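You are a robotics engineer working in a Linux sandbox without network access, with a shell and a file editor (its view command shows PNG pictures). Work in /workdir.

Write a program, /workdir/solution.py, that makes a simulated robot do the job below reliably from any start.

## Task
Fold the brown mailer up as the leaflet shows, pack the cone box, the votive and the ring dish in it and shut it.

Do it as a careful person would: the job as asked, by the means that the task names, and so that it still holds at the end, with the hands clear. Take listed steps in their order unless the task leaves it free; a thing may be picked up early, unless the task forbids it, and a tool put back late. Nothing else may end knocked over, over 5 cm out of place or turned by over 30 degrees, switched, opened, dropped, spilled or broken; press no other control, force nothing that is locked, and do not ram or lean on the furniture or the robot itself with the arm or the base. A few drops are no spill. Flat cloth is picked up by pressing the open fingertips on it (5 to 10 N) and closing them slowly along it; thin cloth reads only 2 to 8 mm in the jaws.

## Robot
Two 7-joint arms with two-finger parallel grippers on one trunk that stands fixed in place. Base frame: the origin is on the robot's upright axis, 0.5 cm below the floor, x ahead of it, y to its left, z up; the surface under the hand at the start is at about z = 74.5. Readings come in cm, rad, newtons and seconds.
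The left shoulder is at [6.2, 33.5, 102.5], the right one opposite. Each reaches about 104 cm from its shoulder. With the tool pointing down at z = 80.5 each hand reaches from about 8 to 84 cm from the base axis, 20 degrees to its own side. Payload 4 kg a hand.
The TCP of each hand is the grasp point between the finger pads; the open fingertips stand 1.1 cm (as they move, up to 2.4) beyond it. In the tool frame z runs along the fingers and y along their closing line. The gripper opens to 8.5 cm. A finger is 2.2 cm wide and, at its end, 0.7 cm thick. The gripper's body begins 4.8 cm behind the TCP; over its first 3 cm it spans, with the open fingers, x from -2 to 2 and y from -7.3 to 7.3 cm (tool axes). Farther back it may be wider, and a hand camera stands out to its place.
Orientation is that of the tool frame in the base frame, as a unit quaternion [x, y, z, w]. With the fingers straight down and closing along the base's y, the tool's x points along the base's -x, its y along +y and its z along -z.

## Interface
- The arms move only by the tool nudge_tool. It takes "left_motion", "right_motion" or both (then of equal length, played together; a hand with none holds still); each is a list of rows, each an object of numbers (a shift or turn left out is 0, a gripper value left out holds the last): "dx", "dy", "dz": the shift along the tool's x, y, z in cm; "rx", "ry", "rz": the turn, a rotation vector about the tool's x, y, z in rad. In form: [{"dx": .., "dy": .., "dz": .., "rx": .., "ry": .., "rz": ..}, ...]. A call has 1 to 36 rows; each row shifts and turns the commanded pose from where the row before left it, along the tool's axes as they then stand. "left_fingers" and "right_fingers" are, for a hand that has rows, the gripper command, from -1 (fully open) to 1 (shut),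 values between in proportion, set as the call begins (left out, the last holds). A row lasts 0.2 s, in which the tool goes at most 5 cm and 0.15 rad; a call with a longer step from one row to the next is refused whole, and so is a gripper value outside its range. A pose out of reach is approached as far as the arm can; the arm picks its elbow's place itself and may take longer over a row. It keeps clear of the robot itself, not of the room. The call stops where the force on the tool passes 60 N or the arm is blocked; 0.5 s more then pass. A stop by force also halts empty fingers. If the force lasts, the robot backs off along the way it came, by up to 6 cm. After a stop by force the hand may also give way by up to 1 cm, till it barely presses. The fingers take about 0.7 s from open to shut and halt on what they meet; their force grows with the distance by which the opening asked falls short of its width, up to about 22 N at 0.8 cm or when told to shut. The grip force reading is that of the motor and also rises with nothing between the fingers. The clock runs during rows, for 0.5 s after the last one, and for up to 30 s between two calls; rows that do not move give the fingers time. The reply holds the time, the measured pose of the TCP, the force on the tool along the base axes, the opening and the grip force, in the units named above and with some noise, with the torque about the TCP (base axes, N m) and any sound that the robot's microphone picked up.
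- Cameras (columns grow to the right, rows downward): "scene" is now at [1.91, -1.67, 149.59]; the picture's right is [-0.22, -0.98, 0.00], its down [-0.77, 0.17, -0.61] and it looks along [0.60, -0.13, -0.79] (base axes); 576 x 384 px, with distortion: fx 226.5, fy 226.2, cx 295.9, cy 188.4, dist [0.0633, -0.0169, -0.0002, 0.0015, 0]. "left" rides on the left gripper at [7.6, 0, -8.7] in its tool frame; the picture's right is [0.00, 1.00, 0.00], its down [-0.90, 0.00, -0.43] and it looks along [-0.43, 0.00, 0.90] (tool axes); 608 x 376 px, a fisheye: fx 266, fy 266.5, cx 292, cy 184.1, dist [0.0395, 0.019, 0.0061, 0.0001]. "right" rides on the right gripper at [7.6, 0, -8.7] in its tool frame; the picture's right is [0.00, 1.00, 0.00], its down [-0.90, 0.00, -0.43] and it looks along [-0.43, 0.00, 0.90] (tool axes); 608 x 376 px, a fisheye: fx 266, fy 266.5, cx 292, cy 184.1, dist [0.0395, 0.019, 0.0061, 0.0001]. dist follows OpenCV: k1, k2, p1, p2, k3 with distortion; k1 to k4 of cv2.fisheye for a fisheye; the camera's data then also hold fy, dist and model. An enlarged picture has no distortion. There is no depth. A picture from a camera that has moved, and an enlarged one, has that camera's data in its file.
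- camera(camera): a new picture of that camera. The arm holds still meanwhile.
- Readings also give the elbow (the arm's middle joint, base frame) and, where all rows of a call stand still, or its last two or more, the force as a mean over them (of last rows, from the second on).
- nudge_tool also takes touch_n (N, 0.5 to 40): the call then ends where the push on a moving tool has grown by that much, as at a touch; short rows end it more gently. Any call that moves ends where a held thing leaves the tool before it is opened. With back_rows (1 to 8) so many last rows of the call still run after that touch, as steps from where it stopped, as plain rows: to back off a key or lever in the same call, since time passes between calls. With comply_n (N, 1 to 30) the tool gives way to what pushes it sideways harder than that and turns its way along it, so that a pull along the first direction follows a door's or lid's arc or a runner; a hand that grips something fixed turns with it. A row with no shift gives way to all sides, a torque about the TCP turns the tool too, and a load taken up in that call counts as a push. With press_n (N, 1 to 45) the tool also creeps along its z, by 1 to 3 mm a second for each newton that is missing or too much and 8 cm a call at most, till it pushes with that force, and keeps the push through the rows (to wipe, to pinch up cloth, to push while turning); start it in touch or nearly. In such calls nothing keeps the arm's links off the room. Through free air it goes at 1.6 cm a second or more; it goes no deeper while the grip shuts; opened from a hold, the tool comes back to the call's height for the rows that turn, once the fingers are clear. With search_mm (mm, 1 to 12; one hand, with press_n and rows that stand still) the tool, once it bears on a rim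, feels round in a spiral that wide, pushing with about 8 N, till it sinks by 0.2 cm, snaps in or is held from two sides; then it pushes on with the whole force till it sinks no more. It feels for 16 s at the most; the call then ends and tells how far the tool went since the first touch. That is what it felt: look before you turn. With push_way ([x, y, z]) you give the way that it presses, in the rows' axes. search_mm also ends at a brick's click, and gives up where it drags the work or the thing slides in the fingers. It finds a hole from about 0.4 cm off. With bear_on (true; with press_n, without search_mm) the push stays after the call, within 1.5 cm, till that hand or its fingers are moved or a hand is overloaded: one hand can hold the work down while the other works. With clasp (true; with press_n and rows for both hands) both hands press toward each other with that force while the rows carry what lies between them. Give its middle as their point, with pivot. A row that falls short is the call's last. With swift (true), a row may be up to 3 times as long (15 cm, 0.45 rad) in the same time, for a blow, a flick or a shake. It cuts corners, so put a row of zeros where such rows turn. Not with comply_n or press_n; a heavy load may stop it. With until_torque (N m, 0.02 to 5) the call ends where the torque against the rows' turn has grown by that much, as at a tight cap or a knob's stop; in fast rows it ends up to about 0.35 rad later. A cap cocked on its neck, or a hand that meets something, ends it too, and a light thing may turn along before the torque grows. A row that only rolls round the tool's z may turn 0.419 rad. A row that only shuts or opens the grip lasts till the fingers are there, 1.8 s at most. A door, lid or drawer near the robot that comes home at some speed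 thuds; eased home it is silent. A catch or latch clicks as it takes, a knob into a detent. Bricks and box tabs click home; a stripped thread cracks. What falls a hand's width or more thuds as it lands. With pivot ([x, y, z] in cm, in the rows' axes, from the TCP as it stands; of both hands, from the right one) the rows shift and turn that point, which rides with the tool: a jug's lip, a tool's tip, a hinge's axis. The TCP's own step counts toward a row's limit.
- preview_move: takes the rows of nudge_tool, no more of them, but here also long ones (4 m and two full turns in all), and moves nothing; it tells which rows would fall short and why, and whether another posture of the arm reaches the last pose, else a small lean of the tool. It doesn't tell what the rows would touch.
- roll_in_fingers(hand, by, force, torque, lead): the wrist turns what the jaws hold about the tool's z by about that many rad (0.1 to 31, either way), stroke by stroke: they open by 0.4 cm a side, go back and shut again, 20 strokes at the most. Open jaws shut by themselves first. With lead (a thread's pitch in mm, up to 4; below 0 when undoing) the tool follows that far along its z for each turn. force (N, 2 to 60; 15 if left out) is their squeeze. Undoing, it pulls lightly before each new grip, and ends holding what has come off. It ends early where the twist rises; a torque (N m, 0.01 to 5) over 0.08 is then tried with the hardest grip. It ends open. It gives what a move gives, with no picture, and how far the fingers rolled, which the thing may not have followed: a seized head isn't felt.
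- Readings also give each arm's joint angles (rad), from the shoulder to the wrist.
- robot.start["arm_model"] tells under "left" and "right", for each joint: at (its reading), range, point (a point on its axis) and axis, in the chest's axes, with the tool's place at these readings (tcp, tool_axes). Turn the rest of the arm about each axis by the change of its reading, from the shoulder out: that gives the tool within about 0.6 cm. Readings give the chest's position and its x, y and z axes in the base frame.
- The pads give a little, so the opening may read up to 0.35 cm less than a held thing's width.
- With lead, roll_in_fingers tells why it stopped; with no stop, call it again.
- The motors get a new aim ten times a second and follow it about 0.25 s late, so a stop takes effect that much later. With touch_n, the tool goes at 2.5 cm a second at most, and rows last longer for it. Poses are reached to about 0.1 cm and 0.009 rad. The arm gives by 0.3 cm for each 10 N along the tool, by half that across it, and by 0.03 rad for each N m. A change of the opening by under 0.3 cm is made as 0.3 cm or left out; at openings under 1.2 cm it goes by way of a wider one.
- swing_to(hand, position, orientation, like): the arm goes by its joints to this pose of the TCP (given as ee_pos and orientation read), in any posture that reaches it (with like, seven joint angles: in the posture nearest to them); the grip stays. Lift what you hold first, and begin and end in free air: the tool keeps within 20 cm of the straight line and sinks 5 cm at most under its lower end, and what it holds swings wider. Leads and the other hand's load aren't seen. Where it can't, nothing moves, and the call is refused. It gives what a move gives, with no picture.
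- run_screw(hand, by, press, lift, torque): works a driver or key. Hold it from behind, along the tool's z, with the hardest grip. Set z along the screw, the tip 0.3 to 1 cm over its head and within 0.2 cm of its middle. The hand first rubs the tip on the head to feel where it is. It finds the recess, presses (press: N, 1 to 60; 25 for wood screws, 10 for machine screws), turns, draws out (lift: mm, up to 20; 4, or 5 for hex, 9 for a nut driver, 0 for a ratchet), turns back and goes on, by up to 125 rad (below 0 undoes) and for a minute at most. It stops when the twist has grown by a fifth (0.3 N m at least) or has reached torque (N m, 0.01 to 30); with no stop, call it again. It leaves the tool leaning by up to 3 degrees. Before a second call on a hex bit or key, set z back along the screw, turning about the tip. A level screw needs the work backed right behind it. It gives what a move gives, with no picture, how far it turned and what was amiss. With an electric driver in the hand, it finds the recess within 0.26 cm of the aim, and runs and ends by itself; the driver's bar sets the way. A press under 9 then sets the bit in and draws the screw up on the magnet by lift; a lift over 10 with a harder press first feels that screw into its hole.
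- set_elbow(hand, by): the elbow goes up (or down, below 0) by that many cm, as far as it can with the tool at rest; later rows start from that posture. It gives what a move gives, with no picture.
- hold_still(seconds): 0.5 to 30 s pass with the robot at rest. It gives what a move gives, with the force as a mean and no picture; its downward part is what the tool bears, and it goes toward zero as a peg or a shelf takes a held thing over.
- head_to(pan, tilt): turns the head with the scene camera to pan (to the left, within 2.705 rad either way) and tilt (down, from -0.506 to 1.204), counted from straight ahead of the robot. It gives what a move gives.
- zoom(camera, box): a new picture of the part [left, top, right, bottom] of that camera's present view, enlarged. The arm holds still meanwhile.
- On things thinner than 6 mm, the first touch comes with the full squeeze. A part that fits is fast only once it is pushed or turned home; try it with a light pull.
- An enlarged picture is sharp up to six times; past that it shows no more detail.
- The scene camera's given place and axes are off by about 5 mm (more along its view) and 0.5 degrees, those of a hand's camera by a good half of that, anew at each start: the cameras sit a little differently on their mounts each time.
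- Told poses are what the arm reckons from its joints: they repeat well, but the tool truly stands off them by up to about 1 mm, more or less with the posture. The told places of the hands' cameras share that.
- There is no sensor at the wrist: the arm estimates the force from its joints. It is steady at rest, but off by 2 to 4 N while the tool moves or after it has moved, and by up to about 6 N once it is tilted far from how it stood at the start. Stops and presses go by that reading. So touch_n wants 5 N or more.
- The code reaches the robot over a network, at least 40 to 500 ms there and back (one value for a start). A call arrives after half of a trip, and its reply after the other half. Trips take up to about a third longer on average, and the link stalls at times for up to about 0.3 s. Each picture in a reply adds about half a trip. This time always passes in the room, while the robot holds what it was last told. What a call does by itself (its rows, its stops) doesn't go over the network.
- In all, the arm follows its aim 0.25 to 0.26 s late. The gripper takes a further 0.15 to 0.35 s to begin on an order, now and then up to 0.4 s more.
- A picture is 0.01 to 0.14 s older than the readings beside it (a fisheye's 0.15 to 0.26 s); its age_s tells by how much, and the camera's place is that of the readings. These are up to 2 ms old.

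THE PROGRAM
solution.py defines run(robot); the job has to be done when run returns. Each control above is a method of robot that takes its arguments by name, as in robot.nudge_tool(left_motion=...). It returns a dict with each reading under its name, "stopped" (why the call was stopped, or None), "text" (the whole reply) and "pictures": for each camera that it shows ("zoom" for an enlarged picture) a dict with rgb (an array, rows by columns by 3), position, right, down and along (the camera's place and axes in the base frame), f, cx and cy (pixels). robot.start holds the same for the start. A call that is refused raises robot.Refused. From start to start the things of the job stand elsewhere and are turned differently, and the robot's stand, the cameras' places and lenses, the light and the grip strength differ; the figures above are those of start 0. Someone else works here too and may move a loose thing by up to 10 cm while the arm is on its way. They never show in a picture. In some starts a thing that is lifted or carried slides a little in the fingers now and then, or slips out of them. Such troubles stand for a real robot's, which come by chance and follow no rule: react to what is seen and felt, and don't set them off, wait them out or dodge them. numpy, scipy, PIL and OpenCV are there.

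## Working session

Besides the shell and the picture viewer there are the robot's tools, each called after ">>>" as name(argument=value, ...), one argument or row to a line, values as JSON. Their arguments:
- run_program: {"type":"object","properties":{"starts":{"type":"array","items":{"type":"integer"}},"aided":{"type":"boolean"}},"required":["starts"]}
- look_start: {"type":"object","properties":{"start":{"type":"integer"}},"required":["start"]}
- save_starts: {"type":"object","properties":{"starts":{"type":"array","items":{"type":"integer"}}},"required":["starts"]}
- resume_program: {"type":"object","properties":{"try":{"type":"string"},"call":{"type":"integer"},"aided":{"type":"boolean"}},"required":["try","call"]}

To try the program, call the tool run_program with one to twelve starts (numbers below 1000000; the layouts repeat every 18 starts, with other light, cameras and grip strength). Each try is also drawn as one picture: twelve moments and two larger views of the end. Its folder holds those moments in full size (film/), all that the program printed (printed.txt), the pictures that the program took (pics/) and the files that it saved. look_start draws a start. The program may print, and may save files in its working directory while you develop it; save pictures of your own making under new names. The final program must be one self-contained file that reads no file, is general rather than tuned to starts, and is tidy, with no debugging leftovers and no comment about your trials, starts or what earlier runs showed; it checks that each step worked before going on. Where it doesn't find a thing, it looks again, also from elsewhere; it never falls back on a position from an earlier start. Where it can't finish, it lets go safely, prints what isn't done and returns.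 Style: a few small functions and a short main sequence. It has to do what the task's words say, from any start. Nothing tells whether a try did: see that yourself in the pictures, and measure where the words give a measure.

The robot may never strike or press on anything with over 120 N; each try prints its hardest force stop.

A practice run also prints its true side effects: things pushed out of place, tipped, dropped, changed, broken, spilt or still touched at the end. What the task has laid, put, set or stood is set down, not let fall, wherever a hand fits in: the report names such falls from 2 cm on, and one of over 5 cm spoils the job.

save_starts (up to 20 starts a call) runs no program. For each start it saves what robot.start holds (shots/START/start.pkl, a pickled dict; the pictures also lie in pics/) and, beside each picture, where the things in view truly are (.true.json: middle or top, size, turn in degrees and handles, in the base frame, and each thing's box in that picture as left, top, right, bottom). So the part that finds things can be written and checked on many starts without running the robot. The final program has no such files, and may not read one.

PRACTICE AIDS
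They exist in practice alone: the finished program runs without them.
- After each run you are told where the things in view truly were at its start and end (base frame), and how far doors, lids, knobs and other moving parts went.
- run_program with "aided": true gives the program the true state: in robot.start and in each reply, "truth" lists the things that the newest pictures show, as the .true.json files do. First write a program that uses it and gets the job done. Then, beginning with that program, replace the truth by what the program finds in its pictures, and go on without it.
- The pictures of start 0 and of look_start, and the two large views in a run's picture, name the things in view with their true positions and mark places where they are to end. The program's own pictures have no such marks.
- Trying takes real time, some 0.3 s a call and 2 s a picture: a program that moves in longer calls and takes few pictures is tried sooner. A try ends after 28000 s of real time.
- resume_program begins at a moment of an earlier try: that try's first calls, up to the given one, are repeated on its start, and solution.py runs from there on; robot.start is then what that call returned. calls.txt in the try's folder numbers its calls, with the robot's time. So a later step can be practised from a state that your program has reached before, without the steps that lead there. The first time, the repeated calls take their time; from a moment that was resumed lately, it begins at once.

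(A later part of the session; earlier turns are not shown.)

```bash
cd /workdir; cat dev/see.py; cat dev/main.py
```

```text
# ---------------------------------------------------------------- seeing

CAMERAS = "left", "right", "scene"
CARD, TEAL, PURPLE, YELLOW = (0.35, -0.15), (-0.35, 0.12), (0.29, 0.36), (0.38, -0.54)


def mirrored(*half):
    return np.array([(u, -v) for u, v in half] + list(half[::-1]))


def regular(corners, radius):
    angles = np.arange(corners) * 2 * np.pi / corners
    return radius * np.c_[np.cos(angles), np.sin(angles)]


Shape = namedtuple("Shape", "name outline height tint symmetry")
BLANK = Shape("flat mailer", mirrored(
    (-12.3, 1), (-12.3, 9.2), (-12, 12.4), (-10.6, 14.85), (-6.4, 14.85), (-6.4, 15.7), (-5.97, 15.7), (-5.68, 22.2),
    (5.68, 22.2), (5.97, 15.7), (6.4, 15.7), (6.4, 14.85), (10.6, 14.85), (12, 12.4), (12.35, 8.5), (13.2, 10.3),
    (14.8, 11.9), (17.6, 13.6), (21.75, 13.6), (23.65, 8.5), (24.3, 7.95), (28.6, 7.95), (29.8, 6.8)), 0.3, CARD, 360)
RIGHT_SIDE = Shape("right side", BLANK.outline[4:12], 0.3, CARD, 360)
BOX = Shape("mailer", mirrored((-6.35, 9.73), (6.35, 9.73)), 6.4, CARD, 180)
CONE_BOX = Shape("cone box", mirrored((-2, 3.5), (2, 3.5)), 2.0, TEAL, 180)
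VOTIVE = Shape("votive", regular(24, 2.7), 2.2, PURPLE, 30)
RING_DISH = Shape("ring dish", regular(6, 3.1), 1.8, YELLOW, 60)


def tints(picture):
    """Per pixel: the logarithms of red and of blue over green, which shadows leave alone."""
    logs = np.log(cv2.GaussianBlur(np.float32(picture["rgb"]), (0, 0), 0.9) + 4)
    return logs[..., [0, 2]] - logs[..., [1]]


def table_tint(picture):
    """How a camera renders the table, which is the greenest large area in view."""
    pixels = tints(picture).reshape(-1, 2)
    tint = np.median(pixels[pixels @ (2, 1) <= np.percentile(pixels @ (2, 1), 7)], 0)
    for _ in range(3):
        tint = np.median(pixels[np.linalg.norm(pixels - tint, axis=1) < 0.1], 0)
    return tint


class View:
    """A picture as tints less the table's, and its camera with a corrected mount."""

    def __init__(self, camera, picture, mount, table):
        self.camera, self.picture, self.mount, self.tints = camera, picture, mount, tints(picture) - table

    def place(self):
        axes = np.array([self.picture[key] for key in ("right", "down", "along")]).T
        return self.picture["position"] + axes @ self.mount[:3], axes @ Rotation.from_rotvec(self.mount[3:]).as_matrix()

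    def pixels(self, points):
        lens, (position, axes) = self.picture, self.place()
        seen = (points - position) @ axes
        flat = seen[..., :2] / np.maximum(seen[..., 2:], 1e-3)
        radius, k = np.linalg.norm(flat, axis=-1, keepdims=True) + 1e-9, np.r_[lens.get("dist", ()), np.zeros(4)]
        if lens.get("model") == "fisheye":
            flat = flat * np.arctan(radius) / radius * np.polyval([*k[3::-1], 1], np.arctan(radius) ** 2)
        else:
            flat = flat * np.polyval([*k[1::-1], 1], np.minimum(radius, 1.6) ** 2)
        return flat * (lens["f"], lens.get("fy", lens["f"])) + (lens["cx"], lens["cy"])

    def shows(self, points, tint):
        """Per point: near 1 where the picture has this tint, near -1 where it shows the table, else 0."""
        where = np.moveaxis(self.pixels(points), -1, 0)[::-1]
        red, blue = (ndimage.map_coordinates(self.tints[..., i], where, order=1, cval=9) for i in (0, 1))
        size = np.hypot(*tint)
        along, off = (red * tint[0] + blue * tint[1]) / size, (red * tint[1] - blue * tint[0]) / size
        return np.clip(4 * along / size - 2, -1, 1) * ((np.abs(off) < 0.11) & (along > -0.14) & (along < 2.5 * size))


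def placed(outline, pose):
    return pose[0] + np.c_[outline, np.zeros(len(outline))] @ pose[1].T


def grid(cell, z):
    """Points all over the area that the arms reach."""
    x, y = np.mgrid[5:115:cell, -80:80:cell]
    return np.dstack([x, y, 0 * x + z])


def search(views, shape, middle, radius=100.0):
    """The rough pose of a thing on the table round a point, and how well it matches there."""
    cell, lettering = (1.0, 1) if shape is BLANK else (0.45, 5)
    points = grid(cell, middle[2])
    top = sum(ndimage.grey_closing(view.shows(points + 0.7 * shape.height * Z, shape.tint), lettering) for view in views)
    half, found = int(np.linalg.norm(shape.outline, axis=1).max() / cell) + 6, []
    for yaw in range(-shape.symmetry // 2, shape.symmetry // 2, 3):
        corners = placed(shape.outline / cell, (half, turn(Z, yaw)))[:, 1::-1]
        inside = cv2.fillPoly(np.zeros((2 * half + 1,) * 2, np.float32), [np.int32(corners.round())], 1)
        around = cv2.dilate(inside, np.ones((11, 11))) - cv2.dilate(inside, np.ones((3, 3)))
        within, without = (cv2.filter2D(np.float32(top.clip(-1, 1)), -1, mask / mask.sum()) for mask in (inside, around))
        match = within * (1 - without) / 2 * (np.linalg.norm(points - middle, axis=2) < radius)
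        found.append((match.max(), match.argmax(), yaw))
    score, index, yaw = max(found)
    return (points.reshape(-1, 3)[index], turn(Z, yaw)), score


def edges(view, shape, pose, span):
    """Points of a thing's outline that the view shows against the table, the way that they are off, and how far."""
    corners = placed(shape.outline, pose)
    sides = [(a, b - a, int(np.linalg.norm(b - a) / 0.4)) for a, b in zip(corners, np.roll(corners, -1, 0))]
    points = np.array([a + (i + 0.5) / count * side for a, side, count in sides for i in range(count)])
    along = np.array([side / np.linalg.norm(side) for _, side, count in sides for _ in range(count)])
    out, eye = np.cross(along, Z), view.place()[0]
    points[np.sum((points - eye) * out, 1) > 0, 2] += shape.height
    steps = np.arange(-span - 0.5, span + 0.5, 0.04)
    profiles = view.shows(points[:, None] + steps[:, None] * out[:, None], shape.tint)
    contrast = ndimage.correlate1d(profiles, np.sign(np.arange(12, -13, -1)) / 24, mode="constant")
    normals = np.cross(points - eye, along)
    normals /= np.linalg.norm(normals, axis=1, keepdims=True)
    clear = contrast.max(1) > 0.6
    return points[clear], normals[clear], (steps[contrast.argmax(1)] * np.sum(normals * out, 1))[clear]


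class Eyes:
    """The three cameras."""

    def __init__(self, robot):
        self.robot, self.mounts = robot, np.zeros((3, 6))
        self.tables = {camera: table_tint(robot.start["pictures"][camera]) for camera in CAMERAS}
        self.first = [self.view(camera, robot.start["pictures"][camera]) for camera in CAMERAS]

    def view(self, camera, picture):
        return View(camera, picture, self.mounts[CAMERAS.index(camera)], self.tables[camera])

    def look(self, *cameras):
        return [self.view(camera, self.robot.camera(camera=camera)["pictures"][camera]) for camera in cameras or CAMERAS]

    def fit(self, views, shape, pose, mounts=False):
        """Refines a pose by the outline, on request also the cameras' mounts; counts the points that agree."""
        doubt = np.r_[10, 10, 1, mounts * np.kron([1, 1, 2], [0.25] * 3 + [0.004] * 3)]
        for span in (2, 1.2, 0.6, 0.6):
            lines, offs = [], []
            for view in views:
                (points, normals, off), (eye, axes) = edges(view, shape, pose, span), view.place()
                by_mount = np.kron(np.array(CAMERAS) == view.camera, np.c_[normals @ axes, np.cross(points - eye, normals) @ axes])
                lines += [np.c_[normals[:, :2], np.cross(points - pose[0], normals)[:, 2], -by_mount] * doubt]
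                offs += [off]
            lines, offs, step = np.vstack(lines), np.concatenate(offs), np.zeros(len(doubt))
            for scale in np.geomspace(span, 0.12, 6):
                weighted = lines.T / (1 + ((offs - lines @ step) / scale) ** 2)
                step = np.linalg.solve(weighted @ lines + 0.3 * np.eye(len(doubt)), weighted @ offs)
            change = step * doubt
            pose = pose[0] + vec(*change[:2], 0), turn(Z, np.degrees(change[2])) @ pose[1]
            self.mounts += change[3:].reshape(3, 6)
        return pose, np.sum(np.abs(offs - lines @ step) < 0.15)

    def best_fit(self, views, shape, guesses):
        return max((self.fit(views, shape, guess) for guess in guesses), key=lambda fit: fit[1])[0]


def bare(views, points):
    """Per point: whether any view shows the bare table there."""
    return np.min([view.shows(points, CARD) for view in views], 0) < -0.9


def find_wall(views, table):
    """The room's wall as normal and offset: it runs along the table's right edge."""
    points = grid(0.5, table)
    green, found = points[ndimage.binary_opening(bare(views, points), iterations=6)], []
    for yaw in range(-45, 46):
        distance = green @ turn(Z, yaw)[:, 1]
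        found.append((np.sum(np.exp((distance.min() - distance) / 1.5)), yaw, distance.min()))
    _, yaw, offset = max(found)
    return turn(Z, yaw)[:, 1], offset - 1


# ---------------------------------------------------------------- the job

SPOTS = (-3, -17), (-3, 17), (10, -22), (10, 22), (-13, 0)
WORK_SPOT, WORK_PLAY = vec(53, -4, 5), vec(2, 5, 5)
LID_ROOM = np.array([(0, 4, 10), (0, -4, 10), (7, 7, 8), (7, -7, 8)])
SIDES_ROOM = np.array([*LID_ROOM, (3, 12, 5), (-3, 12, 5), (-1, -21, 5.5), (-1, -24, 4)])


def find(rig, eyes, shape, views):
    """The pose of a thing in the base frame; where the views lack it, the hands go and look from elsewhere."""
    lookouts = [(-12, 25), (14, 0), (12, 25), (0, 25)]
    while True:
        pose, score = search(views, shape, rig.origin)
        log('  search', shape.name, pose[0], '%.2f' % score)
        if score > 0.43 + 0.03 * len(lookouts):
            return eyes.fit(views, shape, pose)[0]
        if not lookouts:
            raise Trouble(f"the {shape.name} was not found")
        lookout = lookouts.pop()
        for hand in SIDE:
            park(rig, hand, *lookout)
        views = eyes.look()


def survey(rig, eyes):
    """Finds the wall and the blank, feels how high it lies and sets the cameras right by its outline."""
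    rig.travel, rig.wall = 20, find_wall(eyes.first, rig.origin[2])
    for hand in SIDE:
        rig.unwind(hand)
    rig.place(find(rig, eyes, BLANK, eyes.first))
    views, heights = [], []
    for hand in SIDE:
        park(rig, hand)
    for hand in SIDE:
        high, low = (tips_at((2, 4 * SIDE[hand], z), outward(hand, v=15 * SIDE[hand])) for z in (16, 4.5))
        rig.reach(hand, 0, high, low)
        views += eyes.look(hand)
        rig.move(hand, low)
        if not rig.touch(hand, -8 * Z):
            raise Trouble("the table was not felt")
        heights.append(rig.tip(hand)[2] - 0.62)
        park(rig, hand)
    rig.origin[2] += min(heights)
    views += eyes.look()
    rig.place(eyes.fit(views, BLANK, find(rig, eyes, BLANK, views[-3:]), mounts=True)[0])
    rig.travel, rig.wall = 11, find_wall(eyes.first + views, rig.origin[2])
    return eyes.first + views


def work_spot(rig, views, circles):
    """The pose nearest to where both arms work best that keeps off the wall and has these circles (u, v, radius) free."""
    points = grid(0.5, rig.origin[2])

    def cells(places):
        return (places - points[0, 0]).T[:2] / 0.5

    def cost(spot):
        pose = spot * (1, 1, 0), turn(Z, spot[2])
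        room = ndimage.map_coordinates(clearance, cells(placed(circles[:, :2], pose)), order=1) - circles[:, 2]
        room = np.r_[room, placed([(0, -24)], pose) @ rig.wall[0] - rig.wall[1] - 9]
        return np.sum(((spot - WORK_SPOT) / WORK_PLAY) ** 2) + 3 * np.sum(np.minimum(0, room) ** 2)

    blank = cells(placed(1.06 * BLANK.outline, (rig.origin, rig.axes)))
    free = cv2.fillPoly(np.uint8(bare(views, points)), [np.int32(blank[::-1].T.round())], 1)
    clearance = 0.5 * ndimage.distance_transform_edt(ndimage.median_filter(free, 5))
    x, y, yaw = min(np.mgrid[40:66, -30:30, -20:40:5].reshape(3, -1).T, key=cost)
    return vec(x, y, rig.origin[2]), turn(Z, yaw)


def slide(rig, hand, pose):
    """Eases the holding hand's push, takes it to another pose and presses down again."""
    rig.move(hand, shifted(rig.pose(hand), 0.4 * Z), shifted(pose, 0.4 * Z), step=0.7)
    rig.bear(hand, 30)


def draw(rig, hand, spot):
    """Draws the held mailer over the table to a spot; tells whether that was needed."""
    shift, R = rig.to_frame(spot)
    log('  slide by', shift, heading(R[:, 0]))
    needed = np.linalg.norm(shift) > 2 or abs(heading(R[:, 0])) > 6
    if needed:
        slide(rig, hand, carried((shift, R), rig.pose(hand)))
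    return needed


def draw_by_ear(rig, eyes, spot):
    """The mailer may swing about the held ear's crease, so it is looked for on that arc and the ear is set straight again."""
    def look():
        park(rig, "right")
        guesses = [rig.to_base((pivot - turn(Z, a) @ pivot, turn(Z, a))) for a in sorted(range(-30, 19, 6), key=abs)]
        rig.place(eyes.best_fit(eyes.look("right", "scene"), RIGHT_SIDE, guesses))

    pivot, straight = vec(WALL_U, EAR_V, 0), rig.pose("left")
    for _ in range(3):
        if draw(rig, "left", spot):
            look()
    for _ in range(2):
        if abs(rig.pose("left")[0][1] - straight[0][1]) > 0.5:
            rig.ride(None)
            slide(rig, "left", straight)
            look()


def fold(rig, eyes, step, hand, spots, shape=None):
    """Does a fold until card covers no group of spots where the panel was before; with a shape, the mailer is measured anew."""
    points = np.array(spots, ndmin=3) * (1, SIDE[hand], 1)
    for _ in range(4):
        step(rig, hand)
        views = eyes.look(hand, OTHER[hand], "scene") if shape else eyes.look(hand)
        if shape:
            rig.place(eyes.fit(views, shape, (rig.origin, rig.axes))[0])
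        log('  check', step.__name__, views[0].shows(rig.origin + points @ rig.axes.T, CARD).ravel())
        if views[0].shows(rig.origin + points @ rig.axes.T, CARD).min(1).max() < 0.9:
            return
    raise Trouble(f"{step.__name__} did not work on the {hand}")


def pin(rig, eyes, hand):
    """Pins the blank down, and once more if it turns out to lie elsewhere."""
    for _ in range(3):
        hold_down(rig, hand)
        before, views = rig.origin, eyes.look()
        rig.place(eyes.best_fit(views, BLANK, [(before, rig.axes), search(views, BLANK, before, 12)[0]]))
        log('  pin', rig.origin - before)
        if np.linalg.norm(rig.origin - before) < 1.5:
            return
        let_go(rig, hand)
    raise Trouble("the blank could not be pinned down")


def fold_flat(rig, eyes):
    """The folds that are made on the flat blank."""
    pin(rig, eyes, "right")
    fold(rig, eyes, fold_front_wall, "left", [(-11, v, 0) for v in (-7, -3, 3, 7)], BLANK)
    fold(rig, eyes, fold_front_ear, "left", (-6.9, 13, 2.5), BLANK)
    fold(rig, eyes, fold_back_ear, "left", (9, 13, 0), BLANK)
    fold(rig, eyes, crease_side, "left", (0, 18, 0), BLANK)
    park(rig, "left")
    let_go(rig, "right")
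    park(rig, "right")
    pin(rig, eyes, "left")
    fold(rig, eyes, fold_back_ear, "right", (9, 13, 0), BLANK)
    let_go(rig, "left")


def lock_side(rig, hand):
    rig.clicks = 0
    for _ in range(3):
        roll_side(rig, hand)
        if rig.clicks:
            return
    raise Trouble(f"the {hand} side's tabs did not click home")


def fold_sides(rig, eyes, spot):
    hold_wall(rig, "left", -WALL_U, 3, outward("left", v=15), -X)
    raise_back_wall(rig, "right")
    let_go(rig, "left", 3.5)
    hold_wall(rig, "left", 2.2, 8.7, turn(Z, 8) @ tool(0, u=-12), spot=spot)
    let_go(rig, "right", 3)
    park(rig, "right")
    draw_by_ear(rig, eyes, spot)
    fold(rig, eyes, fold_front_ear, "right", (-6.9, 13, 2.5))
    fold(rig, eyes, crease_side, "right", (3.5, 21, 0))
    lock_side(rig, "right")
    hold_wall(rig, "right", -2.2, -EAR_V, tool(180, u=-14))
    let_go(rig, "left", 3)
    lock_side(rig, "left")
    let_go(rig, "right", 3)


def measure(rig, eyes, first="left"):
    """Parks both hands and takes the box's pose anew."""
    for hand in (first, OTHER[first]):
        park(rig, hand)
    views = eyes.look()
    pose, count = eyes.fit(views, BOX, (rig.origin, rig.axes))
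    log('  box', rig.to_frame(pose)[0], heading(rig.to_frame(pose)[1][:, 0]), count)
    if count > 40:
        rig.place(pose)
    return views


def fold_lid(rig, eyes, spot):
    for hand in SIDE:
        holder = OTHER[hand]
        hold_wall(rig, holder, -WALL_U, 5.3 * SIDE[holder], outward(holder, v=14 * SIDE[holder]), spot=spot)
        if hand == "left":
            draw(rig, holder, spot)
            fold_flap(rig, hand)
        fold(rig, eyes, fold_wing, hand, (6.3, 12.3, 13))
        let_go(rig, holder, 3)
        measure(rig, eyes)


def choose_plan(rig, views, good, pose, bias, room):
    """The first way of fetching a thing that leaves the arm this much room, if there is one."""
    spots = [spot for spot in SPOTS if bare(views, placed(regular(12, 4) + spot, (rig.origin, rig.axes))).all()]
    return next((plan for plan in plans(good, pose[0], heading(pose[1][:, 0]), spots, bias)
                 if rig.route(plan.hand, plan.path[3:0:-1] + plan.path)[1] > room), None)


def pack(rig, eyes):
    """Puts the goods into the box, looking anew after each go."""
    views, seen = measure(rig, eyes), None
    for good in GOODS:
        for bias, room in zip((0, 0, 50, -50, 0, 90, -90, 0, 0, 0), [0.3] * 3 + [-0.5] * 3 + [-1] * 4):
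            plan = choose_plan(rig, views, good, rig.to_frame(seen or find(rig, eyes, good.shape, views)), bias, room)
            if plan:
                seen = pick(rig, eyes, good.shape, plan)
                put(rig, plan)
                views = measure(rig, eyes, plan.hand)
                log('  inside', good.shape.name, '%.2f' % search(views, good.shape, rig.origin, 8)[1])
                if search(views, good.shape, rig.origin, 8)[1] > 0.33:
                    break
        else:
            raise Trouble(f"the {good.shape.name} is not in the box")


def withdraw(rig, hand):
    """Sets down what the hand may hold, opens it and lifts it clear."""
    with suppress(Trouble, rig.robot.Refused):
        if rig.holds(hand) and rig.gap(hand) > 0.4:
            rig.touch(hand, -rig.tip(hand)[2] * Z, step=0.4)
        let_go(rig, hand, rig.gap(hand) + 1.5)


def run(robot):
    rig, eyes = Rig(robot), Eyes(robot)
    undone = ["folding the mailer", "packing the goods", "shutting the lid"]
    try:
        views = survey(rig, eyes)
        sides_spot, lid_spot = (work_spot(rig, views, circles) for circles in (SIDES_ROOM, LID_ROOM))
        fold_flat(rig, eyes)
        fold_sides(rig, eyes, sides_spot)
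        undone.pop(0)
        pack(rig, eyes)
        undone.pop(0)
        fold_lid(rig, eyes, lid_spot)
        nearer = "left" if rig.origin[1] > -8 else "right"
        tip_lid(rig, nearer)
        fold(rig, eyes, shut_lid, nearer, [[(u, -8.5, z) for z in (7.2, 7.6, 8)] for u in (-4.5, 0, 4)], BOX)
        print("The mailer is folded, packed and shut.")
    except (Trouble, robot.Refused) as trouble:
        print(f"Not done: {', '.join(undone)} ({trouble}).")
        for hand in SIDE:
            withdraw(rig, hand)
```

```bash
cd /workdir; cat dev/pack.py; cat dev/t14.py dev/t7.py dev/spy.py dev/b dev/final dev/ed.py
```

```text
# ---------------------------------------------------------------- packing

Good = namedtuple("Good", "shape slot rim leans gap")
GOODS = (Good(RING_DISH, (3.0, -4.3), 2.4, (35, 26, 44), 2.2), Good(VOTIVE, (3.3, 4.4), -2.25, (35, 26, 44), 2.4),
         Good(CONE_BOX, (-3.0, 0), 0, (13,), 8.5))
Plan = namedtuple("Plan", "hand pose grasp gap path")
MAILER_BLOCKS = ((-6.4, -9.8, 0), (6.5, 9.8, 6.5)), ((5.5, -13.6, 8), (7, 13.6, 24))
LANE, CARRY = 22.0, 8.5


def clears_mailer(path):
    balls = np.array([p + Arm.HAND[:, :3] @ R.T for p, R in in_steps(path, 2.0)])
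    return all((np.linalg.norm(balls - np.clip(balls, *block), axis=2) > Arm.HAND[:, 3]).all() for block in MAILER_BLOCKS)


def ways_in(good, lane, spots):
    """Grasps, openings and the way on from beside the box: into the thing's slot, or else to a handier spot on the table."""
    (u, v), gap, last = good.slot, good.gap, good.leans[0]
    v += good.rim
    steps = (-2.5, lane, CARRY, 13), (-2.5, v, CARRY, 13), ((2 * u - 2.5) / 3, v, 1.4, last), (u, v, 0.9, last)
    way = [tips_at((u, v, z + 1.1), tool(180, u=-lean), gap) for u, v, z, lean in steps]
    for lean in good.leans:
        yield tips_at((0, good.rim, 1.1), tool(180, u=-lean), gap), gap, way
    for lean, spin, (u, v) in product((10, -15, 30, 50), (0, 90, -90), spots):
        grasp = tips_at((0, 0, 1.1), turn(Z, spin) @ tool(180, u=-lean), 5.5)
        yield grasp, 8.5, [shifted(grasp, point) for point in ((u, lane, CARRY), (u, v, CARRY), (u, v, 0.9))]


def plans(good, point, yaw, spots, bias):
    """Ways to fetch a thing round the lid: first the plainest, and those with the hand turned about as the bias asks."""
    yaws = sorted((yaw + np.arange(0, 360, good.shape.symmetry) + 180) % 360 - 180, key=lambda a: abs(a - bias))
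    hands = sorted(SIDE, key=lambda hand: -point[1] * SIDE[hand])
    for both_sides in zip(*[ways_in(good, SIDE[hand] * LANE, spots) for hand in hands]):
        for (grasp, gap, way), hand, a in product(both_sides, hands, yaws):
            pose = point, turn(Z, a)
            low = carried(pose, grasp)
            path = [low, shifted(low, CARRY * Z), shifted(low, vec(0, way[0][0][1] - low[0][1], CARRY)), *way]
            if abs(a) < 135 and clears_mailer(path[:4 if len(way) > 3 else 6]):
                yield Plan(hand, pose, grasp, gap, path)


def pick(rig, eyes, shape, plan):
    """Looks at a thing closely and takes it: a rim firmly, a whole thing gently. If it lies otherwise than planned, gives its pose."""
    hand, path = plan.hand, plan.path
    rig.reach(hand, plan.gap, *path[3:0:-1], *path)
    rig.move(hand, path[2], path[1])
    pose, count = eyes.fit(eyes.look(hand), shape, rig.to_base(plan.pose))
    point, R = rig.to_frame(pose)[0], plan.pose[1] if shape is VOTIVE else rig.to_frame(pose)[1]
    log('  close look', point, heading(R[:, 0]), count, 'planned', plan.pose[0], heading(plan.pose[1][:, 0]))
    if count < 10:
        return None
    if np.linalg.norm(point - plan.pose[0]) > 1 or abs(heading(plan.pose[1].T @ R[:, 0])) > 6:
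        return rig.to_base((point, R))
    rig.move(hand, shifted(carried((point, R), plan.grasp), 2.4 * Z))
    rig.touch(hand, -2.4 * Z, step=0.3)
    if not rig.squeeze(hand, plan.gap - 1.2, 3, lambda: rig.holds(hand, 7)):
        rig.grip(hand, 0)
    return None


def put(rig, plan):
    """Carries what the hand holds along its way and sets it down; an empty hand stops short."""
    hand, path = plan.hand, plan.path
    for part in (path[1:4], path[4:5], path[5:]):
        rig.move(hand, *part, step=1.5)
        if not rig.holds(hand):
            return
    rig.touch(hand, -1.4 * Z)
    rig.grip(hand, rig.gap(hand) + 1.2)
    rig.shift(hand, -3 * path[-1][1][:, 2], step=1)
    rig.move(hand, path[4])

def trial(g):
    if g.origin[1] < 10:
        g.origin[2] = 73.43
        p, R = g.reading("right"); nominal = tips_at((-1, -19.1, 27), tool(270))
        A = turn(Z, heading((R @ nominal[1].T)[:, 0])); o = p - A @ nominal[0]; o[2] = 73.43
        g.origin, g.axes = o, A
        g.travel = 27; g.aim["left"] = g.reading("left")[0] - 1.2 * Z, g.reading("left")[1]; g.ride("left")
        g.wall = turn(Z, 2)[:, 1], -56
        g.clicks = 0; roll_side(g, "right"); shot(g)
    else:
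        g.travel = 27
        g.wait(0.5); shot(g); g.robot.camera(camera="left"); g.robot.camera(camera="right"); log(g.state['text'])

def trial(g):
    _run(g.robot)
    log('END', *[f'{a}={b}' for a, b in g.robot.shown.items()])
ARM_MODEL={'left': {'at': [0.35064, 0.42167, -0.35605, 1.3467, 0.14504, 1.39871, 2.43945], 'range': [[-3.05433, 3.05433], [-2.19911, 2.19911], [-3.05433, 3.05433], [0.03491, 2.53073], [-3.05433, 3.05433], [-2.04204, 2.04204], [-3.05433, 3.05433]], 'point': [[6.0, 33.0, -12.84], [6.18, 33.5, 0.0], [14.49, 31.15, 19.2], [22.18, 27.7, 38.48], [37.45, 13.93, 35.0], [45.41, 7.17, 33.19], [45.39, 7.15, 16.44]], 'axis': [[0.0, 0.0, -1.0], [0.3435, 0.9391, 0.0], [0.3844, -0.1406, 0.9124], [0.6207, 0.771, -0.1427], [0.7517, -0.6369, -0.1712], [0.6464, 0.763, -0.0003], [-0.0003, -0.0002, -1.0]], 'slides': [False, False, False, False, False, False, False], 'tcp': [45.39, 7.15, 2.24], 'tool_axes': [[-1.0, 0.0007, 0.0003], [0.0007, 1.0, -0.0002], [-0.0003, -0.0002, -1.0]]}, 'right': {'at': [0.63862, 0.41801, 1.27444, 1.50325, -0.39811, 1.51599, -2.50961], 'range': [[-3.05433, 3.05433], [-2.19911, 2.19911], [-3.05433, 3.05433], [0.03491, 2.53073], [-3.05433, 3.05433], [-2.04204, 2.04204], [-3.05433, 3.05433]], 'point': [[6.0, -33.0, -12.84], [6.32, -33.43, 0.0], [13.56, -28.85, 19.23], [20.75, -23.28, 38.2], [37.86, -35.12, 36.77], [46.39, -41.37, 36.17], [46.37, -41.35, 19.43]], 'axis': [[0.0, 0.0, 1.0], [-0.5961, 0.8029, 0.0], [-0.326, -0.242, -0.9139], [0.5277, 0.7555, -0.3883], [-0.8046, 0.5911, 0.0567], [0.592, 0.8059, -0.0013], [0.0023, 0.0, 1.0]], 'slides': [False, False, False, False, False, False, False], 'tcp': [46.33, -41.35, 5.22], 'tool_axes': [[-1.0, 0.0016, 0.0023], [0.0016, 1.0, 0.0], [-0.0023, 0.0, -1.0]]}}
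import sys, time, traceback, json
np.set_printoptions(precision=2, suppress=True, linewidth=200)
LOG = open('log.txt', 'w'); JL = open('joints.txt', 'w')
def log(*a): print(*a, file=LOG, flush=True)
def f1(v, n=1): return ','.join(f'{x:.{n}f}'.replace('-0.0','0.0') if n==1 else f'{x:.{n}f}' for x in v)
class Spy:
    def __init__(s, robot, n=0):
        s._r = robot; s.start = dict(robot.start); s.start.setdefault('arm_model', ARM_MODEL); s.Refused = robot.Refused; s.n = n; s.rig = None
        s.T = {t['name']: t for t in s.start.get('truth') or []}; s.shown = {}; s.at = {}; s.scene = s.start['pictures'].get('scene')
        if 'left_ee_pos' not in s.start: s.start.update(s.hold_still(seconds=0.5))
    def __getattr__(s, name):
        def call(**k):
            fr = [f for f in traceback.extract_stack() if f.name not in ('call','move','go','squeeze','touch','shift','grip','bear','wait','swing','rise','reach','<lambda>')][-1]
            try: r = getattr(s._r, name)(**k)
            except s.Refused as e:
                log('REFUSED', name, fr.name, str(e)[:300]); raise
            s.n += 1
            now = {t['name']: t for t in r.get('truth') or []}; s.T.update(now)
            if 'left_ee_pos' in r and s.rig:
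                g = s.rig; old = g.state; g.state = r
                hs = [h for h in SIDE if h + '_motion' in k or k.get('hand') == h] or list(SIDE)
                A = {''.join(w[0] for w in n[13:].split()): round(t['now'], 1 if n.endswith('lid') and t['now'] > 85 else None) for n, t in sorted(now.items()) if 'now' in t}
                m = now.get('brown mailer')
                if m: A['M'] = f1(np.round(g.axes.T @ (np.array(m['centre']) - g.origin) * 4) / 4) + f"y{round(m['yaw'] + 90 - np.degrees(np.arctan2(g.axes[1,0], g.axes[0,0])))}t{m['tilt']}"
                for nm in ('votive', 'ring dish', 'cone box'):
                    if nm in now and np.linalg.norm(np.array(now[nm]['centre']) - s.at.setdefault(nm, np.array(now[nm]['centre']))) > 0.5: s.at[nm] = np.array(now[nm]['centre']); A[nm[:4]] = f1(g.axes.T @ (s.at[nm] - g.origin)) + f"t{now[nm].get('tilt')}"
                ch = {a: b for a, b in A.items() if s.shown.get(a, 0) != b}; s.shown.update(A)
                tag = {'nudge_tool': 'T' if 'touch_n' in k else 'P' if 'press_n' in k else 'G' if any(h + '_fingers' in k for h in SIDE) else '', 'swing_to': 'S', 'hold_still': 'W'}.get(name, name)
                log(f"{s.n} {fr.name} {tag}", *[f"{h[0]}[{f1(g.tip(h))}]w{g.gap(h):.2f}/{r[h+'_grasp_force']:.0f} F[{f1(g.force(h),0)}]" for h in hs], *[f'{a}={b}' for a, b in ch.items()])
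                print(s.n, fr.name, tag, *[f"{h[0]} {f1(r[h+'_joint angles'],2)} e {f1(r[h+'_elbow'],0)}" for h in SIDE], file=JL, flush=True)
                g.state = old
                extra = [l for l in r['text'].split('\n') if not l.startswith(('time_s', 'left_', 'right_', 'chest', 'head', 'left joints', 'right joints', 'truth', 'stops so far', 'hardest press')) and 'changed by as much' not in l and 'mean' not in l]
                if extra: log('   !', ' | '.join(extra)[:220])
            return r
        return call
def true_frame(g):
    T = g.robot.T; m = T['brown mailer']; c = np.array(m['centre'], float); a = m['yaw'] + 90
    g.origin = vec(c[0], c[1], T['votive']['foot_top_z'][0] if not g.origin[2] else g.origin[2]); g.axes = turn(Z, a)
def begin(robot, n=0):
    spy = Spy(robot, n); g = Rig(spy); spy.rig = g
    if spy.T: true_frame(g)
    return g
def shot(g, at=(0, 0, 3), half=20):
    s = g.robot
    if s.scene is None: s.scene = s.camera(camera='scene')['pictures']['scene']
    c = s.scene; d = g.origin + g.axes @ np.array(at, float) - c['position']; zc = d @ c['along']
    x, y, w = c['cx'] + c['f'] * (d @ c['right']) / zc, c['cy'] + c['f'] * (d @ c['down']) / zc, c['f'] * half / zc
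    s.zoom(camera='scene', box=[int(x - w), int(y - w / 1.5), int(x + w), int(y + w / 1.5)])
_run, _init = run, Rig.__init__
def _i(s, robot):
    _init(s, robot); robot.rig = s
    if robot.T and N0 == 0: s.true = vec(*robot.T['brown mailer']['centre']), turn(Z, robot.T['brown mailer']['yaw'] + 90)
Rig.__init__ = _i
def _t(s, text): Exception.__init__(s, text); log('Trouble:', text, '/'.join(f.name for f in traceback.extract_stack()[-6:-1]))
Trouble.__init__ = _t
def run(robot):
    g = begin(robot, N0)
    try: trial(g)
    except Exception: log('Error', traceback.format_exc()[-700:])
#!/bin/bash
# b trial [first call number]
cd /workdir; { cat dev/core.py dev/see.py dev/fold.py dev/pack.py dev/main.py dev/spy.py dev/$1.py 2>/dev/null; echo; echo "N0=${2:-0}"; } > solution.py; python3 -m py_compile solution.py
#!/bin/bash
cd /workdir; cat dev/core.py dev/see.py dev/fold.py dev/pack.py dev/main.py | grep -vE "^\s*log\(" > solution.py; python3 -m py_compile solution.py; wc solution.py; grep -n "log(" solution.py
def sub(f,a,b,n=1):
    f='/workdir/dev/'+f+'.py'; s=open(f).read(); assert a in s,(f,a); open(f,'w').write(s.replace(a,b) if n==0 else s.replace(a,b,n))
def fn(f,name,new):
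    """replace a top-level function"""
    import re
    f='/workdir/dev/'+f+'.py'; s=open(f).read(); m=re.search(r'^def %s\(.*?(?=^\S|\Z)'%name,s,re.S|re.M); assert m,name
    tail='\n\n\n' if m.end()<len(s) else '\n'
    open(f,'w').write(s[:m.start()]+(new.strip('\n')+tail if new.strip() else '')+s[m.end():])
def meth(f,name,new):
    import re
    f='/workdir/dev/'+f+'.py'; s=open(f).read(); m=re.search(r'^    def %s\(.*?(?=\n+    def |\n+\S|\n*\Z)'%name,s,re.S|re.M); assert m,name
    open(f,'w').write(s[:m.start()]+new.strip('\n')+s[m.end():])
```

```bash
cd /workdir; ls; ls -d */ ; ls runs 2>/dev/null | tail -30; cat tmp/d7.py; cat dev/d18; cat dev/e; cat tmp/s1.py
```

```text
__pycache__
dev
pics
runs
shots
solution.py
start0
tmp
__pycache__/
dev/
pics/
runs/
shots/
start0/
tmp/
091_start110
091_start124
091_start125
091_start127
091_start129
091_start130
091_start131
091_start133
091_start136
091_start137
091_start80
091_start88
092_start200
092_start201
092_start202
092_start203
092_start204
092_start205
092_start206
092_start207
092_start208
092_start209
092_start210
092_start211
093_start200
093_start204
093_start206
093_start208
094_start200
095_start208
exec(open('/workdir/dev/dry2.py').read()); THR=0.15
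def search(v,shape,mid,r=100): return (g.true,1) if shape is BLANK else (None,float(np.linalg.norm(vec(*g.T[shape.name]['centre'][:2])-mid[:2])<r))
def find(g,e,shape,views):
    if shape is BLANK: return g.true[0].copy(),g.true[1]
    t=g.T[shape.name]; return vec(*t['centre'][:2],g.origin[2]),turn(Z,t['yaw']+90*(shape is CONE_BOX))
Eyes.look=lambda s,*c: s.first
Eyes.fit=lambda s,v,sh,pose,**k:(pose,99)
def job(g,e):
    v=survey(g,e); a,b=(work_spot(g,v,c) for c in (SIDES_ROOM,LID_ROOM)); log('spot',(a[0],round(heading(a[1][:,0])))); fold_flat(g,e); fold_sides(g,e,a); pack(g,e); fold_lid(g,e,b); tip_lid(g,'left'); shut_lid(g,'left')
def fold(rig,eyes,step,hand,*a): step(rig,hand)
_put,_pick=put,pick
def pick(g,e,shape,plan): g.cur=shape; return _pick(g,e,shape,plan)
def put(g,plan):
    _put(g,plan); P,Q=plan.path[-1]; Q=Q@plan.grasp[1].T; P=P-Q@plan.grasp[0]; p,Rr=g.to_base((P,Q)); g.T[g.cur.name]=dict(centre=p,yaw=heading(Rr[:,0])-90*(g.cur is CONE_BOX))
    if len(plan.path)==6: R.append(f'[{g.cur.name[:4]} {plan.hand[0]} {plan.pose[0][:2].round()} y{heading(plan.pose[1][:,0]):.0f} l{np.degrees(np.arccos(-plan.grasp[1][2,2])):.0f}'+(f' STAGE {P[:2].round()}]' if len(plan.path)==6 else ']'))
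def log(*a):
    if a[0]=='spot': R.append(f'S{a[1][0][:2]}{a[1][1]}')
_bare=bare; _plans=plans; LAST=[]
def plans(*a): LAST[:]=a; return _plans(*a)
def cause(self,hand,path):
    route, room = self.route(hand, path); arm=self.arms[hand]; q=route[-1:]; W=[(v if not isinstance(v,tuple) else v[0],'S'+k,v) for j in route for k,v in parts(self,hand,j[None]).items()]
    for i,pose in enumerate(in_steps([self.to_base(p) for p in [self.above(path[0]), *path, self.above(path[-1])]],4.0)):
        q,m=arm.solve(pose,q,2); W+=[(v if not isinstance(v,tuple) else v[0],k+str(i),v) for k,v in parts(self,hand,q).items()]+([(-99+i,'miss'+str(i),0)] if m[0]>0.05 else [])
    w=min(W,key=lambda w:w[0]); return f"{room:.0f}{w[1]}"+(f"b{w[2][1]:.0f}" if isinstance(w[2],tuple) else '')
for n in map(int,sys.argv[1:]):
    g=setup(n); g.true=g.origin.copy(),g.axes.copy(); T0=dict(g.T); R.clear(); t=time.time()
    def bare(views,P):
        L=(P-g.true[0])@g.true[1]
        return _bare(views,P) if P.ndim>2 else _bare(views,P)|np.array([cv2.pointPolygonTest(np.float32(1.08*BLANK.outline),(float(a),float(b)),False)>0 for a,b,_ in L])|np.any([(np.linalg.norm((P-T0[x.shape.name]['centre'])[:,:2],axis=1)<4.6)&(g.T[x.shape.name] is not T0[x.shape.name]) for x in GOODS],0)
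    try: job(g,Eyes(g.robot))
    except Trouble as x: 
        P=list(_plans(*LAST)); R.append(f'FAIL {x} {LAST[1][:2].round()} y{LAST[2]:.0f} spots {len(LAST[3])} plans {len(P)}: '+' '.join(f"{p.hand[0]}{len(p.path)}:{cause(g,p.hand,p.path[3:0:-1]+p.path)}" for p in P[:10]))
    print(n,g.true[0][:2].round(),'>',g.origin[:2].round(),round(heading(g.axes[:,0])),*R,'worst %.1f %s'%(g.robot.worst,g.robot.why) if g.robot.worst<0 else '',flush=True)
#!/bin/bash
cd /workdir; export OMP_NUM_THREADS=1; python3 tmp/d7.py 0 1 2 3 4 5 6 7 8 > tmp/o0 2>&1 & python3 tmp/d7.py 9 10 11 12 13 14 15 16 17 > tmp/o1 2>&1; wait; cat tmp/o0 tmp/o1 | sed 's/\. / /g; s/\.\]/]/g; s/\[ */[/g; s/  */ /g'
#!/bin/bash
# end states of a run
if [ -z "$1" ]; then n=$(ls /workdir/runs | cut -d_ -f1 | sort -n | tail -1); else n=$(printf %03d $((10#$1))); fi
for d in /workdir/runs/${n}_start*; do echo "${d##*start}: $(grep END $d/log.txt | grep -oE ' (l|tf|fw|lwt|rwt|ring|voti|cone)=[^ ]*' | tr -d '\n') | $(grep -E '  check' $d/log.txt | awk '$3>0{printf "%s %s; ",$2,$3}') | pk $(grep -c 'close look' $d/log.txt) th $(grep -c thud $d/log.txt) tabs $(grep -c 'press_tabs W' $d/log.txt) minroom $(grep '   room' $d/log.txt | awk '{print $2}' | sort -n | head -1) $(grep -oE 'STOOP|the [a-z ]* leant[^N]*N|Trouble.*|REFUSED.{50}|Error.*' $d/log.txt | head -4 | tr '\n' ';')"; done
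exec(open('/workdir/dev/dry.py').read())
import os
N=sorted(map(int,os.listdir('/workdir/shots')),key=lambda n:(n%18,n))
for n in N[int(sys.argv[1])::2]:
    try: g=setup(n)
    except KeyError as x: print(n%18,n,'no truth',x); continue
    e=Eyes(g.robot); g.wall=find_wall(e.first,g.origin[2])
    a,b=(work_spot(g,e.first,c) for c in (SIDES_ROOM,LID_ROOM))
    S=vec(53,-4,0),turn(Z,5)
    f=lambda p:','.join('%d'%round(x) for x in p)
    G=[(k[:1],(vec(*g.T[k]['centre'])-S[0])@S[1]) for k in ('votive','ring dish','cone box') if k in g.T]
    near=[k+f(p[:2]) for k,p in G if (np.linalg.norm(SIDES_ROOM[:,:2]-p[:2],axis=1)<SIDES_ROOM[:,2]+2.7).any()]
    print(n%18,n,'at',f([*g.origin[:2],heading(g.axes[:,0])]),'S',f([*a[0][:2],heading(a[1][:,0])]),'L',f([*b[0][:2],heading(b[1][:,0])]),'w%d'%(S[0]@g.wall[0]-g.wall[1]),*near,flush=True)
```

```bash
cd /workdir; ls runs/093_start204 runs/093_start208 | head -30; grep -n -B12 -A12 "REFUSED" runs/093_start204/log.txt | cut -c1-330; cat dev/dry.py dev/dry2.py
```

```text
runs/093_start204:
calls.txt
film
film.png
joints.txt
log.txt
pics
printed.txt
solution.py

runs/093_start208:
calls.txt
film
film.png
joints.txt
log.txt
pics
printed.txt
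solution.py
187-175 raise_back_wall  r[1.6,-9.2,3.2]w0.31/16 F[4,1,6] bw=84
188-176 raise_back_wall  r[1.3,-9.2,2.8]w0.31/16 F[2,0,7] bw=88
189-177 raise_back_wall  r[1.2,-9.2,2.5]w0.31/16 F[3,0,6] bw=92
190-178 raise_back_wall  r[1.1,-9.2,2.4]w0.28/15 F[2,1,16] rbe=88
191-179 raise_back_wall  r[1.1,-9.2,2.4]w0.28/16 F[3,2,23]
192-180 raise_back_wall  r[1.1,-9.2,2.0]w0.28/16 F[4,2,22]
193-181 raise_back_wall  r[1.2,-9.3,2.3]w0.31/16 F[-1,3,-2] bw=88 rlw=-1
194-182 let_go  l[-6.0,2.9,0.6]w0.31/16 F[2,0,8] fw=89
195-183 let_go G l[-6.0,2.9,0.6]w3.47/0 F[3,0,0] fw=79 M=0.2,0.0,0.2y-1t0
196-184 let_go  l[-6.1,3.0,26.3]w3.47/0 F[1,-0,-1] l=-2 tf=-1
197-185 hold_wall  l[-6.2,3.2,26.5]w3.47/0 F[-1,-2,-0]
198-   room -0.3 1 [ 0.95  0.59 -0.09  1.13  0.25  1.35  1.92] 
199:REFUSED swing_to hold_wall it found no way there; nothing moved
200-186 hold_wall  l[0.3,7.5,26.4]w3.47/0 F[3,-1,1]
201-   ! left hand out of reach, approached as far as the arm can: row 11 (row 11: joint 7 at its end (1 is at the shoulder); short by 0.6 cm and 0.105 rad)
202-Trouble: the left hand was stopped: out of reach fold_sides/hold_wall/reach/swing/move
203-187 let_go  l[0.3,7.6,26.4]w3.47/0 F[3,-1,1]
204-188 let_go G l[0.3,7.6,26.6]w4.99/0 F[3,-1,1]
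205-189 let_go  r[1.3,-9.4,2.3]w0.28/16 F[1,1,-0] bw=89 M=0.2,0.0,0.2y-2t0
206-190 let_go G r[1.4,-9.3,2.3]w1.80/0 F[1,1,-2] bw=43 l=0 M=0.5,0.0,2.0y-2t18
207-191 let_go  r[1.5,-9.4,27.0]w1.80/0 F[1,3,0] fw=77 row=0 M=1.8,0.0,4.5y-3t42
208-END bw=43 lbe=91 liw=22 llw=0 low=38 lwt=0 l=0 M=1.8,0.0,4.5y-3t42 fw=77 rbe=88 rfe=-1 riw=0 row=0 rwt=0 lfe=86 rlw=-1 tf=-1
"""kinematic stand-in for the robot"""
import pickle, json, glob, sys, time
src = ''.join(open(f'/workdir/dev/{n}.py').read() for n in ('core','see','fold','pack','main') if glob.glob(f'/workdir/dev/{n}.py'))
exec(compile(src,'src','exec'))
np.set_printoptions(precision=2, suppress=True, linewidth=200)
def log(*a): pass
def truth(n):
    T={}
    for f in glob.glob(f'/workdir/shots/{n}/pics/*.true.json'):
        d=json.load(open(f)); d=d if isinstance(d,list) else d.get('things',d)
        for t in d: T[t['name']]=t
    return T
class Dry:
    class Refused(Exception): pass
    def __init__(s,n):
        s.start=pickle.load(open(f'/workdir/shots/{n}/start.pkl','rb')); s.st={k:v for k,v in s.start.items()}
        s.arms={h:Arm(s.start['arm_model'][h],vec(*s.start['chest position'])) for h in SIDE}; s.st['text']='click'; s.st['stopped']=None; s.rig=None; s.worst=99
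    def put(s,h,p,R,q):
        s.st[h+'_ee_pos']=list(p); s.st[h+'_orientation']=list(Rotation.from_matrix(R).as_quat()); s.st[h+'_joint angles']=list(q)
    def nudge_tool(s,**k):
        s.st['stopped']=None
        for h in SIDE:
            if h+'_fingers' in k: s.st[h+'_gripper_width']=max(0.2,4.25*(1-k[h+'_fingers'])); s.st[h+'_grasp_force']=20
            rs=k.get(h+'_motion',[])
            if 'touch_n' in k: rs=rs[:int(len(rs)*0.55)]; s.st['stopped']='force'
            for r in rs:
                p=vec(*s.st[h+'_ee_pos']); R=Rotation.from_quat(s.st[h+'_orientation']).as_matrix()
                d=[r.get(a,0) for a in ('dx','dy','dz','rx','ry','rz')]
                p=p+R@d[:3]; R=R@Rotation.from_rotvec(d[3:]).as_matrix()
                q,m=s.arms[h].solve((p,R),np.array([s.st[h+'_joint angles']]),3)
                s.put(h,p,R,q[0])
                w=s.rig.room(h,q)[0] if m[0]<0.02 else -20
                if w<s.worst:
                    import traceback
                    s.worst=w; s.why='/'.join([f.name for f in traceback.extract_stack()][-6:-3])+'.'+h[0]+' '+str(min(parts(s.rig,h,q).items(),key=lambda kv:np.ravel(kv[1])[0]))
        return dict(s.st)
    def swing_to(s,hand,position,orientation,like):
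        s.st['stopped']=None; s.put(hand,position,Rotation.from_quat(orientation).as_matrix(),like); return dict(s.st)
    def hold_still(s,seconds): s.st['stopped']=None; return dict(s.st)
def parts(g,hand,joints):
    arm, other = g.arms[hand], OTHER[hand]
    balls, others = arm.balls(joints), g.arms[other].balls(g.joints(other))[0]
    x, y, z = balls.transpose(2, 0, 1)
    D=cdist(balls.reshape(-1, 3), others) - Arm.RADII
    gaps = dict(wall=balls @ g.wall[0] - g.wall[1]-Arm.CORNERS, mast=np.hypot(x + 2, y) - 8, bar=np.maximum(x - 14, z - 90), other=D.min(1).reshape(x.shape) - 1)
    out={k:(round((v-Arm.RADII).min(),1),int((v-Arm.RADII).argmin())) for k,v in gaps.items()}
    out['other']+=(int(D[out['other'][1]].argmin()),)
    out['play']=round(25*arm.play(joints)[0],1); return {k:tuple(map(float,v)) if isinstance(v,tuple) else float(v) for k,v in out.items()}
def explain(g,hand,path):
    route,room=g.route(hand,path); print('room',room)
    arm=g.arms[hand]; q=route[-1:]
    for j in route: print(' swing',j,parts(g,hand,j[None]))
    for i,pose in enumerate(in_steps([g.to_base(p) for p in path],4.0)):
        q,m=arm.solve(pose,q,2)
        if i%3==0: print(' path',q[0],m.round(3),parts(g,hand,q))
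def setup(n):
    r=Dry(n); g=Rig(r); r.rig=g; T=truth(n); m=T['brown mailer']
    g.origin=vec(*m['centre'][:2],T['votive']['foot_top_z'][0]); g.axes=turn(Z,m['yaw']+90); g.T=T
    return g
def explain_rows(g,hand,path):
    arm=g.arms[hand]; q=g.joints(hand)
    for i,pose in enumerate(in_steps([g.to_base(p) for p in [g.pose(hand),*path]],4.0)):
        q,m=arm.solve(pose,q,2)
        if i%2==0: print(' rows',q[0],m.round(3),parts(g,hand,q))

_reach=Rig.reach
VERB=[0]
def reach(self,hand,gap,*path):
    try: _reach(self,hand,gap,*path)
    except Trouble:
        if VERB[0]: explain(self,hand,[self.above(path[0]),*path,self.above(path[-1])])
        raise
Rig.reach=reach
def from_run(g,run,call=None):
    L=open(f'/workdir/runs/{run}/joints.txt').read().strip().split('\n')
    w=(L[-1] if call is None else [l for l in L if l.startswith(f'{call} ')][0]).split()
    for h in SIDE:
        q=np.array([[float(x) for x in w[w.index(h[0])+1].split(',')]]); _,_,p,R=g.arms[h].shape(q); g.robot.put(h,p[0],R[0],q[0])
    g.state=dict(g.robot.st); g.aim={h:g.reading(h) for h in SIDE}
exec(open('/workdir/dev/dry.py').read())
import traceback
R=[]; THR=1.5; ROOMS=[]
def reach(self, hand, gap, *path):
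    self.rise(hand); self.grip(hand, gap)
    full=[self.above(path[0]), *path, self.above(path[-1])]
    route, room = self.route(hand, path); st=traceback.extract_stack(); name=st[-2].name if st[-2].name!='pry' else st[-3].name
    ROOMS.append((room,name.replace('fold_','')+'.'+hand[0]))
    if room<THR:
        arm=self.arms[hand]; q=route[-1:]; W=[(v if not isinstance(v,tuple) else v[0],'S'+k,v) for j in route for k,v in parts(self,hand,j[None]).items()]
        for pose in in_steps([self.to_base(p) for p in full],4.0):
            q,m=arm.solve(pose,q,2); W+=[(v if not isinstance(v,tuple) else v[0],k,v) for k,v in parts(self,hand,q).items()]+([(-20,'miss',float(m[0].round(2)))] if m[0]>0.05 else [])
        R.append(f"{ROOMS[-1][1]} {room:.1f} {min(W,key=lambda w:w[0])[1:]};".replace('.0,',',').replace("'",''))
    for joints, position, axes in zip(route, *self.arms[hand].shape(route)[2:]):
        self.take(self.robot.swing_to(hand=hand, position=position.tolist(), like=joints.tolist(), orientation=Rotation.from_matrix(axes).as_quat().tolist()))
        self.aim[hand] = self.reading(hand)
    self.move(hand, path[0])
Rig.reach=reach
```

```bash
cd /workdir; tail -32 runs/093_start208/log.txt | cut -c1-260
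```

```text
161 pinch G l[-6.1,3.0,0.7]w0.30/29 F[-1,1,-0] fw=90 M=0.0,0.2,0.2y0t0
162 hold_wall P l[-6.1,3.0,0.7]w0.33/30 F[-7,5,31]
163 raise_back_wall G r[8.6,-14.1,11.0]w3.00/0 F[1,3,0]
   room 1.7 1 [ 0.63  1.21 -0.33  0.4   0.44  1.28  2.67] 
164 raise_back_wall S r[10.2,-9.2,11.1]w3.00/0 F[-1,0,0]
165 raise_back_wall  r[10.1,-9.3,4.6]w3.00/0 F[-1,3,-0]
166 pinch G r[10.0,-9.2,4.5]w0.33/30 F[-0,4,-1] rbe=89
167 raise_back_wall  r[3.9,-9.8,5.8]w0.33/30 F[10,-1,4] bw=51 rbe=88 row=1 M=-0.5,0.0,0.2y-3t0
168 raise_back_wall  r[3.0,-9.4,5.2]w0.33/30 F[4,-3,14] bw=65 rbe=89 M=0.0,0.0,0.2y-2t0
169 raise_back_wall  r[2.8,-9.3,5.0]w0.33/30 F[3,-3,15] bw=68 M=0.0,0.2,0.2y-2t0
170 raise_back_wall  r[2.5,-9.3,4.7]w0.33/30 F[1,-3,17] bw=72
171 raise_back_wall  r[2.2,-9.3,4.4]w0.33/30 F[-3,-1,17] bw=76
172 raise_back_wall  r[1.8,-9.3,3.9]w0.33/30 F[-5,-2,18] bw=82
173 raise_back_wall  r[1.6,-9.3,3.4]w0.33/30 F[-3,-2,15] bw=87 M=0.0,0.0,0.2y-1t0
174 raise_back_wall  r[1.4,-9.2,3.0]w0.33/30 F[-5,-2,16] bw=92 M=0.0,0.2,0.2y-1t0
175 raise_back_wall  r[1.3,-9.2,3.0]w0.33/30 F[-3,-3,20]
176 raise_back_wall  r[1.3,-9.2,3.0]w0.33/30 F[-3,-4,24]
177 raise_back_wall  r[1.3,-9.2,2.9]w0.33/30 F[-1,-4,29]
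178 raise_back_wall  r[1.3,-9.2,2.9]w0.33/30 F[-2,-4,33]
179 raise_back_wall  r[1.3,-9.2,2.9]w0.33/30 F[1,-4,36]
180 raise_back_wall  r[1.3,-9.2,2.9]w0.33/30 F[-1,-4,41]
181 raise_back_wall  r[1.5,-9.2,3.4]w0.33/30 F[-0,3,-1] bw=88 fw=91 lfe=88 M=0.0,0.2,0.5y-1t2
182 let_go  l[-6.1,2.9,0.6]w0.33/29 F[-1,-0,1] fw=90 lfe=87
   ! stopped in row 1 (left hand): the force on the tool passed its limit at 60 N (the readings are from after the stop); the commanded pose is now the measured one
Trouble: the left hand was stopped: stopped in row 1 (left hand): the force on the tool passed its limit at 60 N (the readings are from after the stop); the commanded pose is now the measured one trial/run/fold_sides/let_go/move
183 let_go  l[-6.1,2.9,0.6]w0.33/30 F[-1,-0,0] M=0.0,0.2,0.5y-1t1
184 let_go G l[-6.1,3.0,0.7]w1.81/0 F[-2,1,2] fw=82 lfe=86 M=0.0,0.2,0.5y-1t2
185 let_go  l[-6.0,3.0,27.0]w1.81/0 F[-1,0,-2] fw=80 rbe=88 row=0 M=0.2,0.2,0.5y-2t2
186 let_go  r[1.5,-9.3,3.7]w0.30/30 F[0,0,-1] bw=86 rbe=87 M=0.2,0.2,0.5y-3t2
187 let_go G r[1.4,-9.3,3.6]w1.81/0 F[1,0,0] bw=44 fw=79 M=0.2,0.5,2.2y-2t17
188 let_go  r[1.5,-9.2,27.1]w1.81/0 F[0,1,-1] fw=77 M=1.5,0.5,4.5y-4t43
END bw=44 fw=77 lfe=86 rbe=87 rfe=-1 riw=0 rlw=0 row=0 rwt=0 M=1.5,0.5,4.5y-4t43 lwt=1 liw=25 low=42 lbe=92 llw=0 l=0 tf=0
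```

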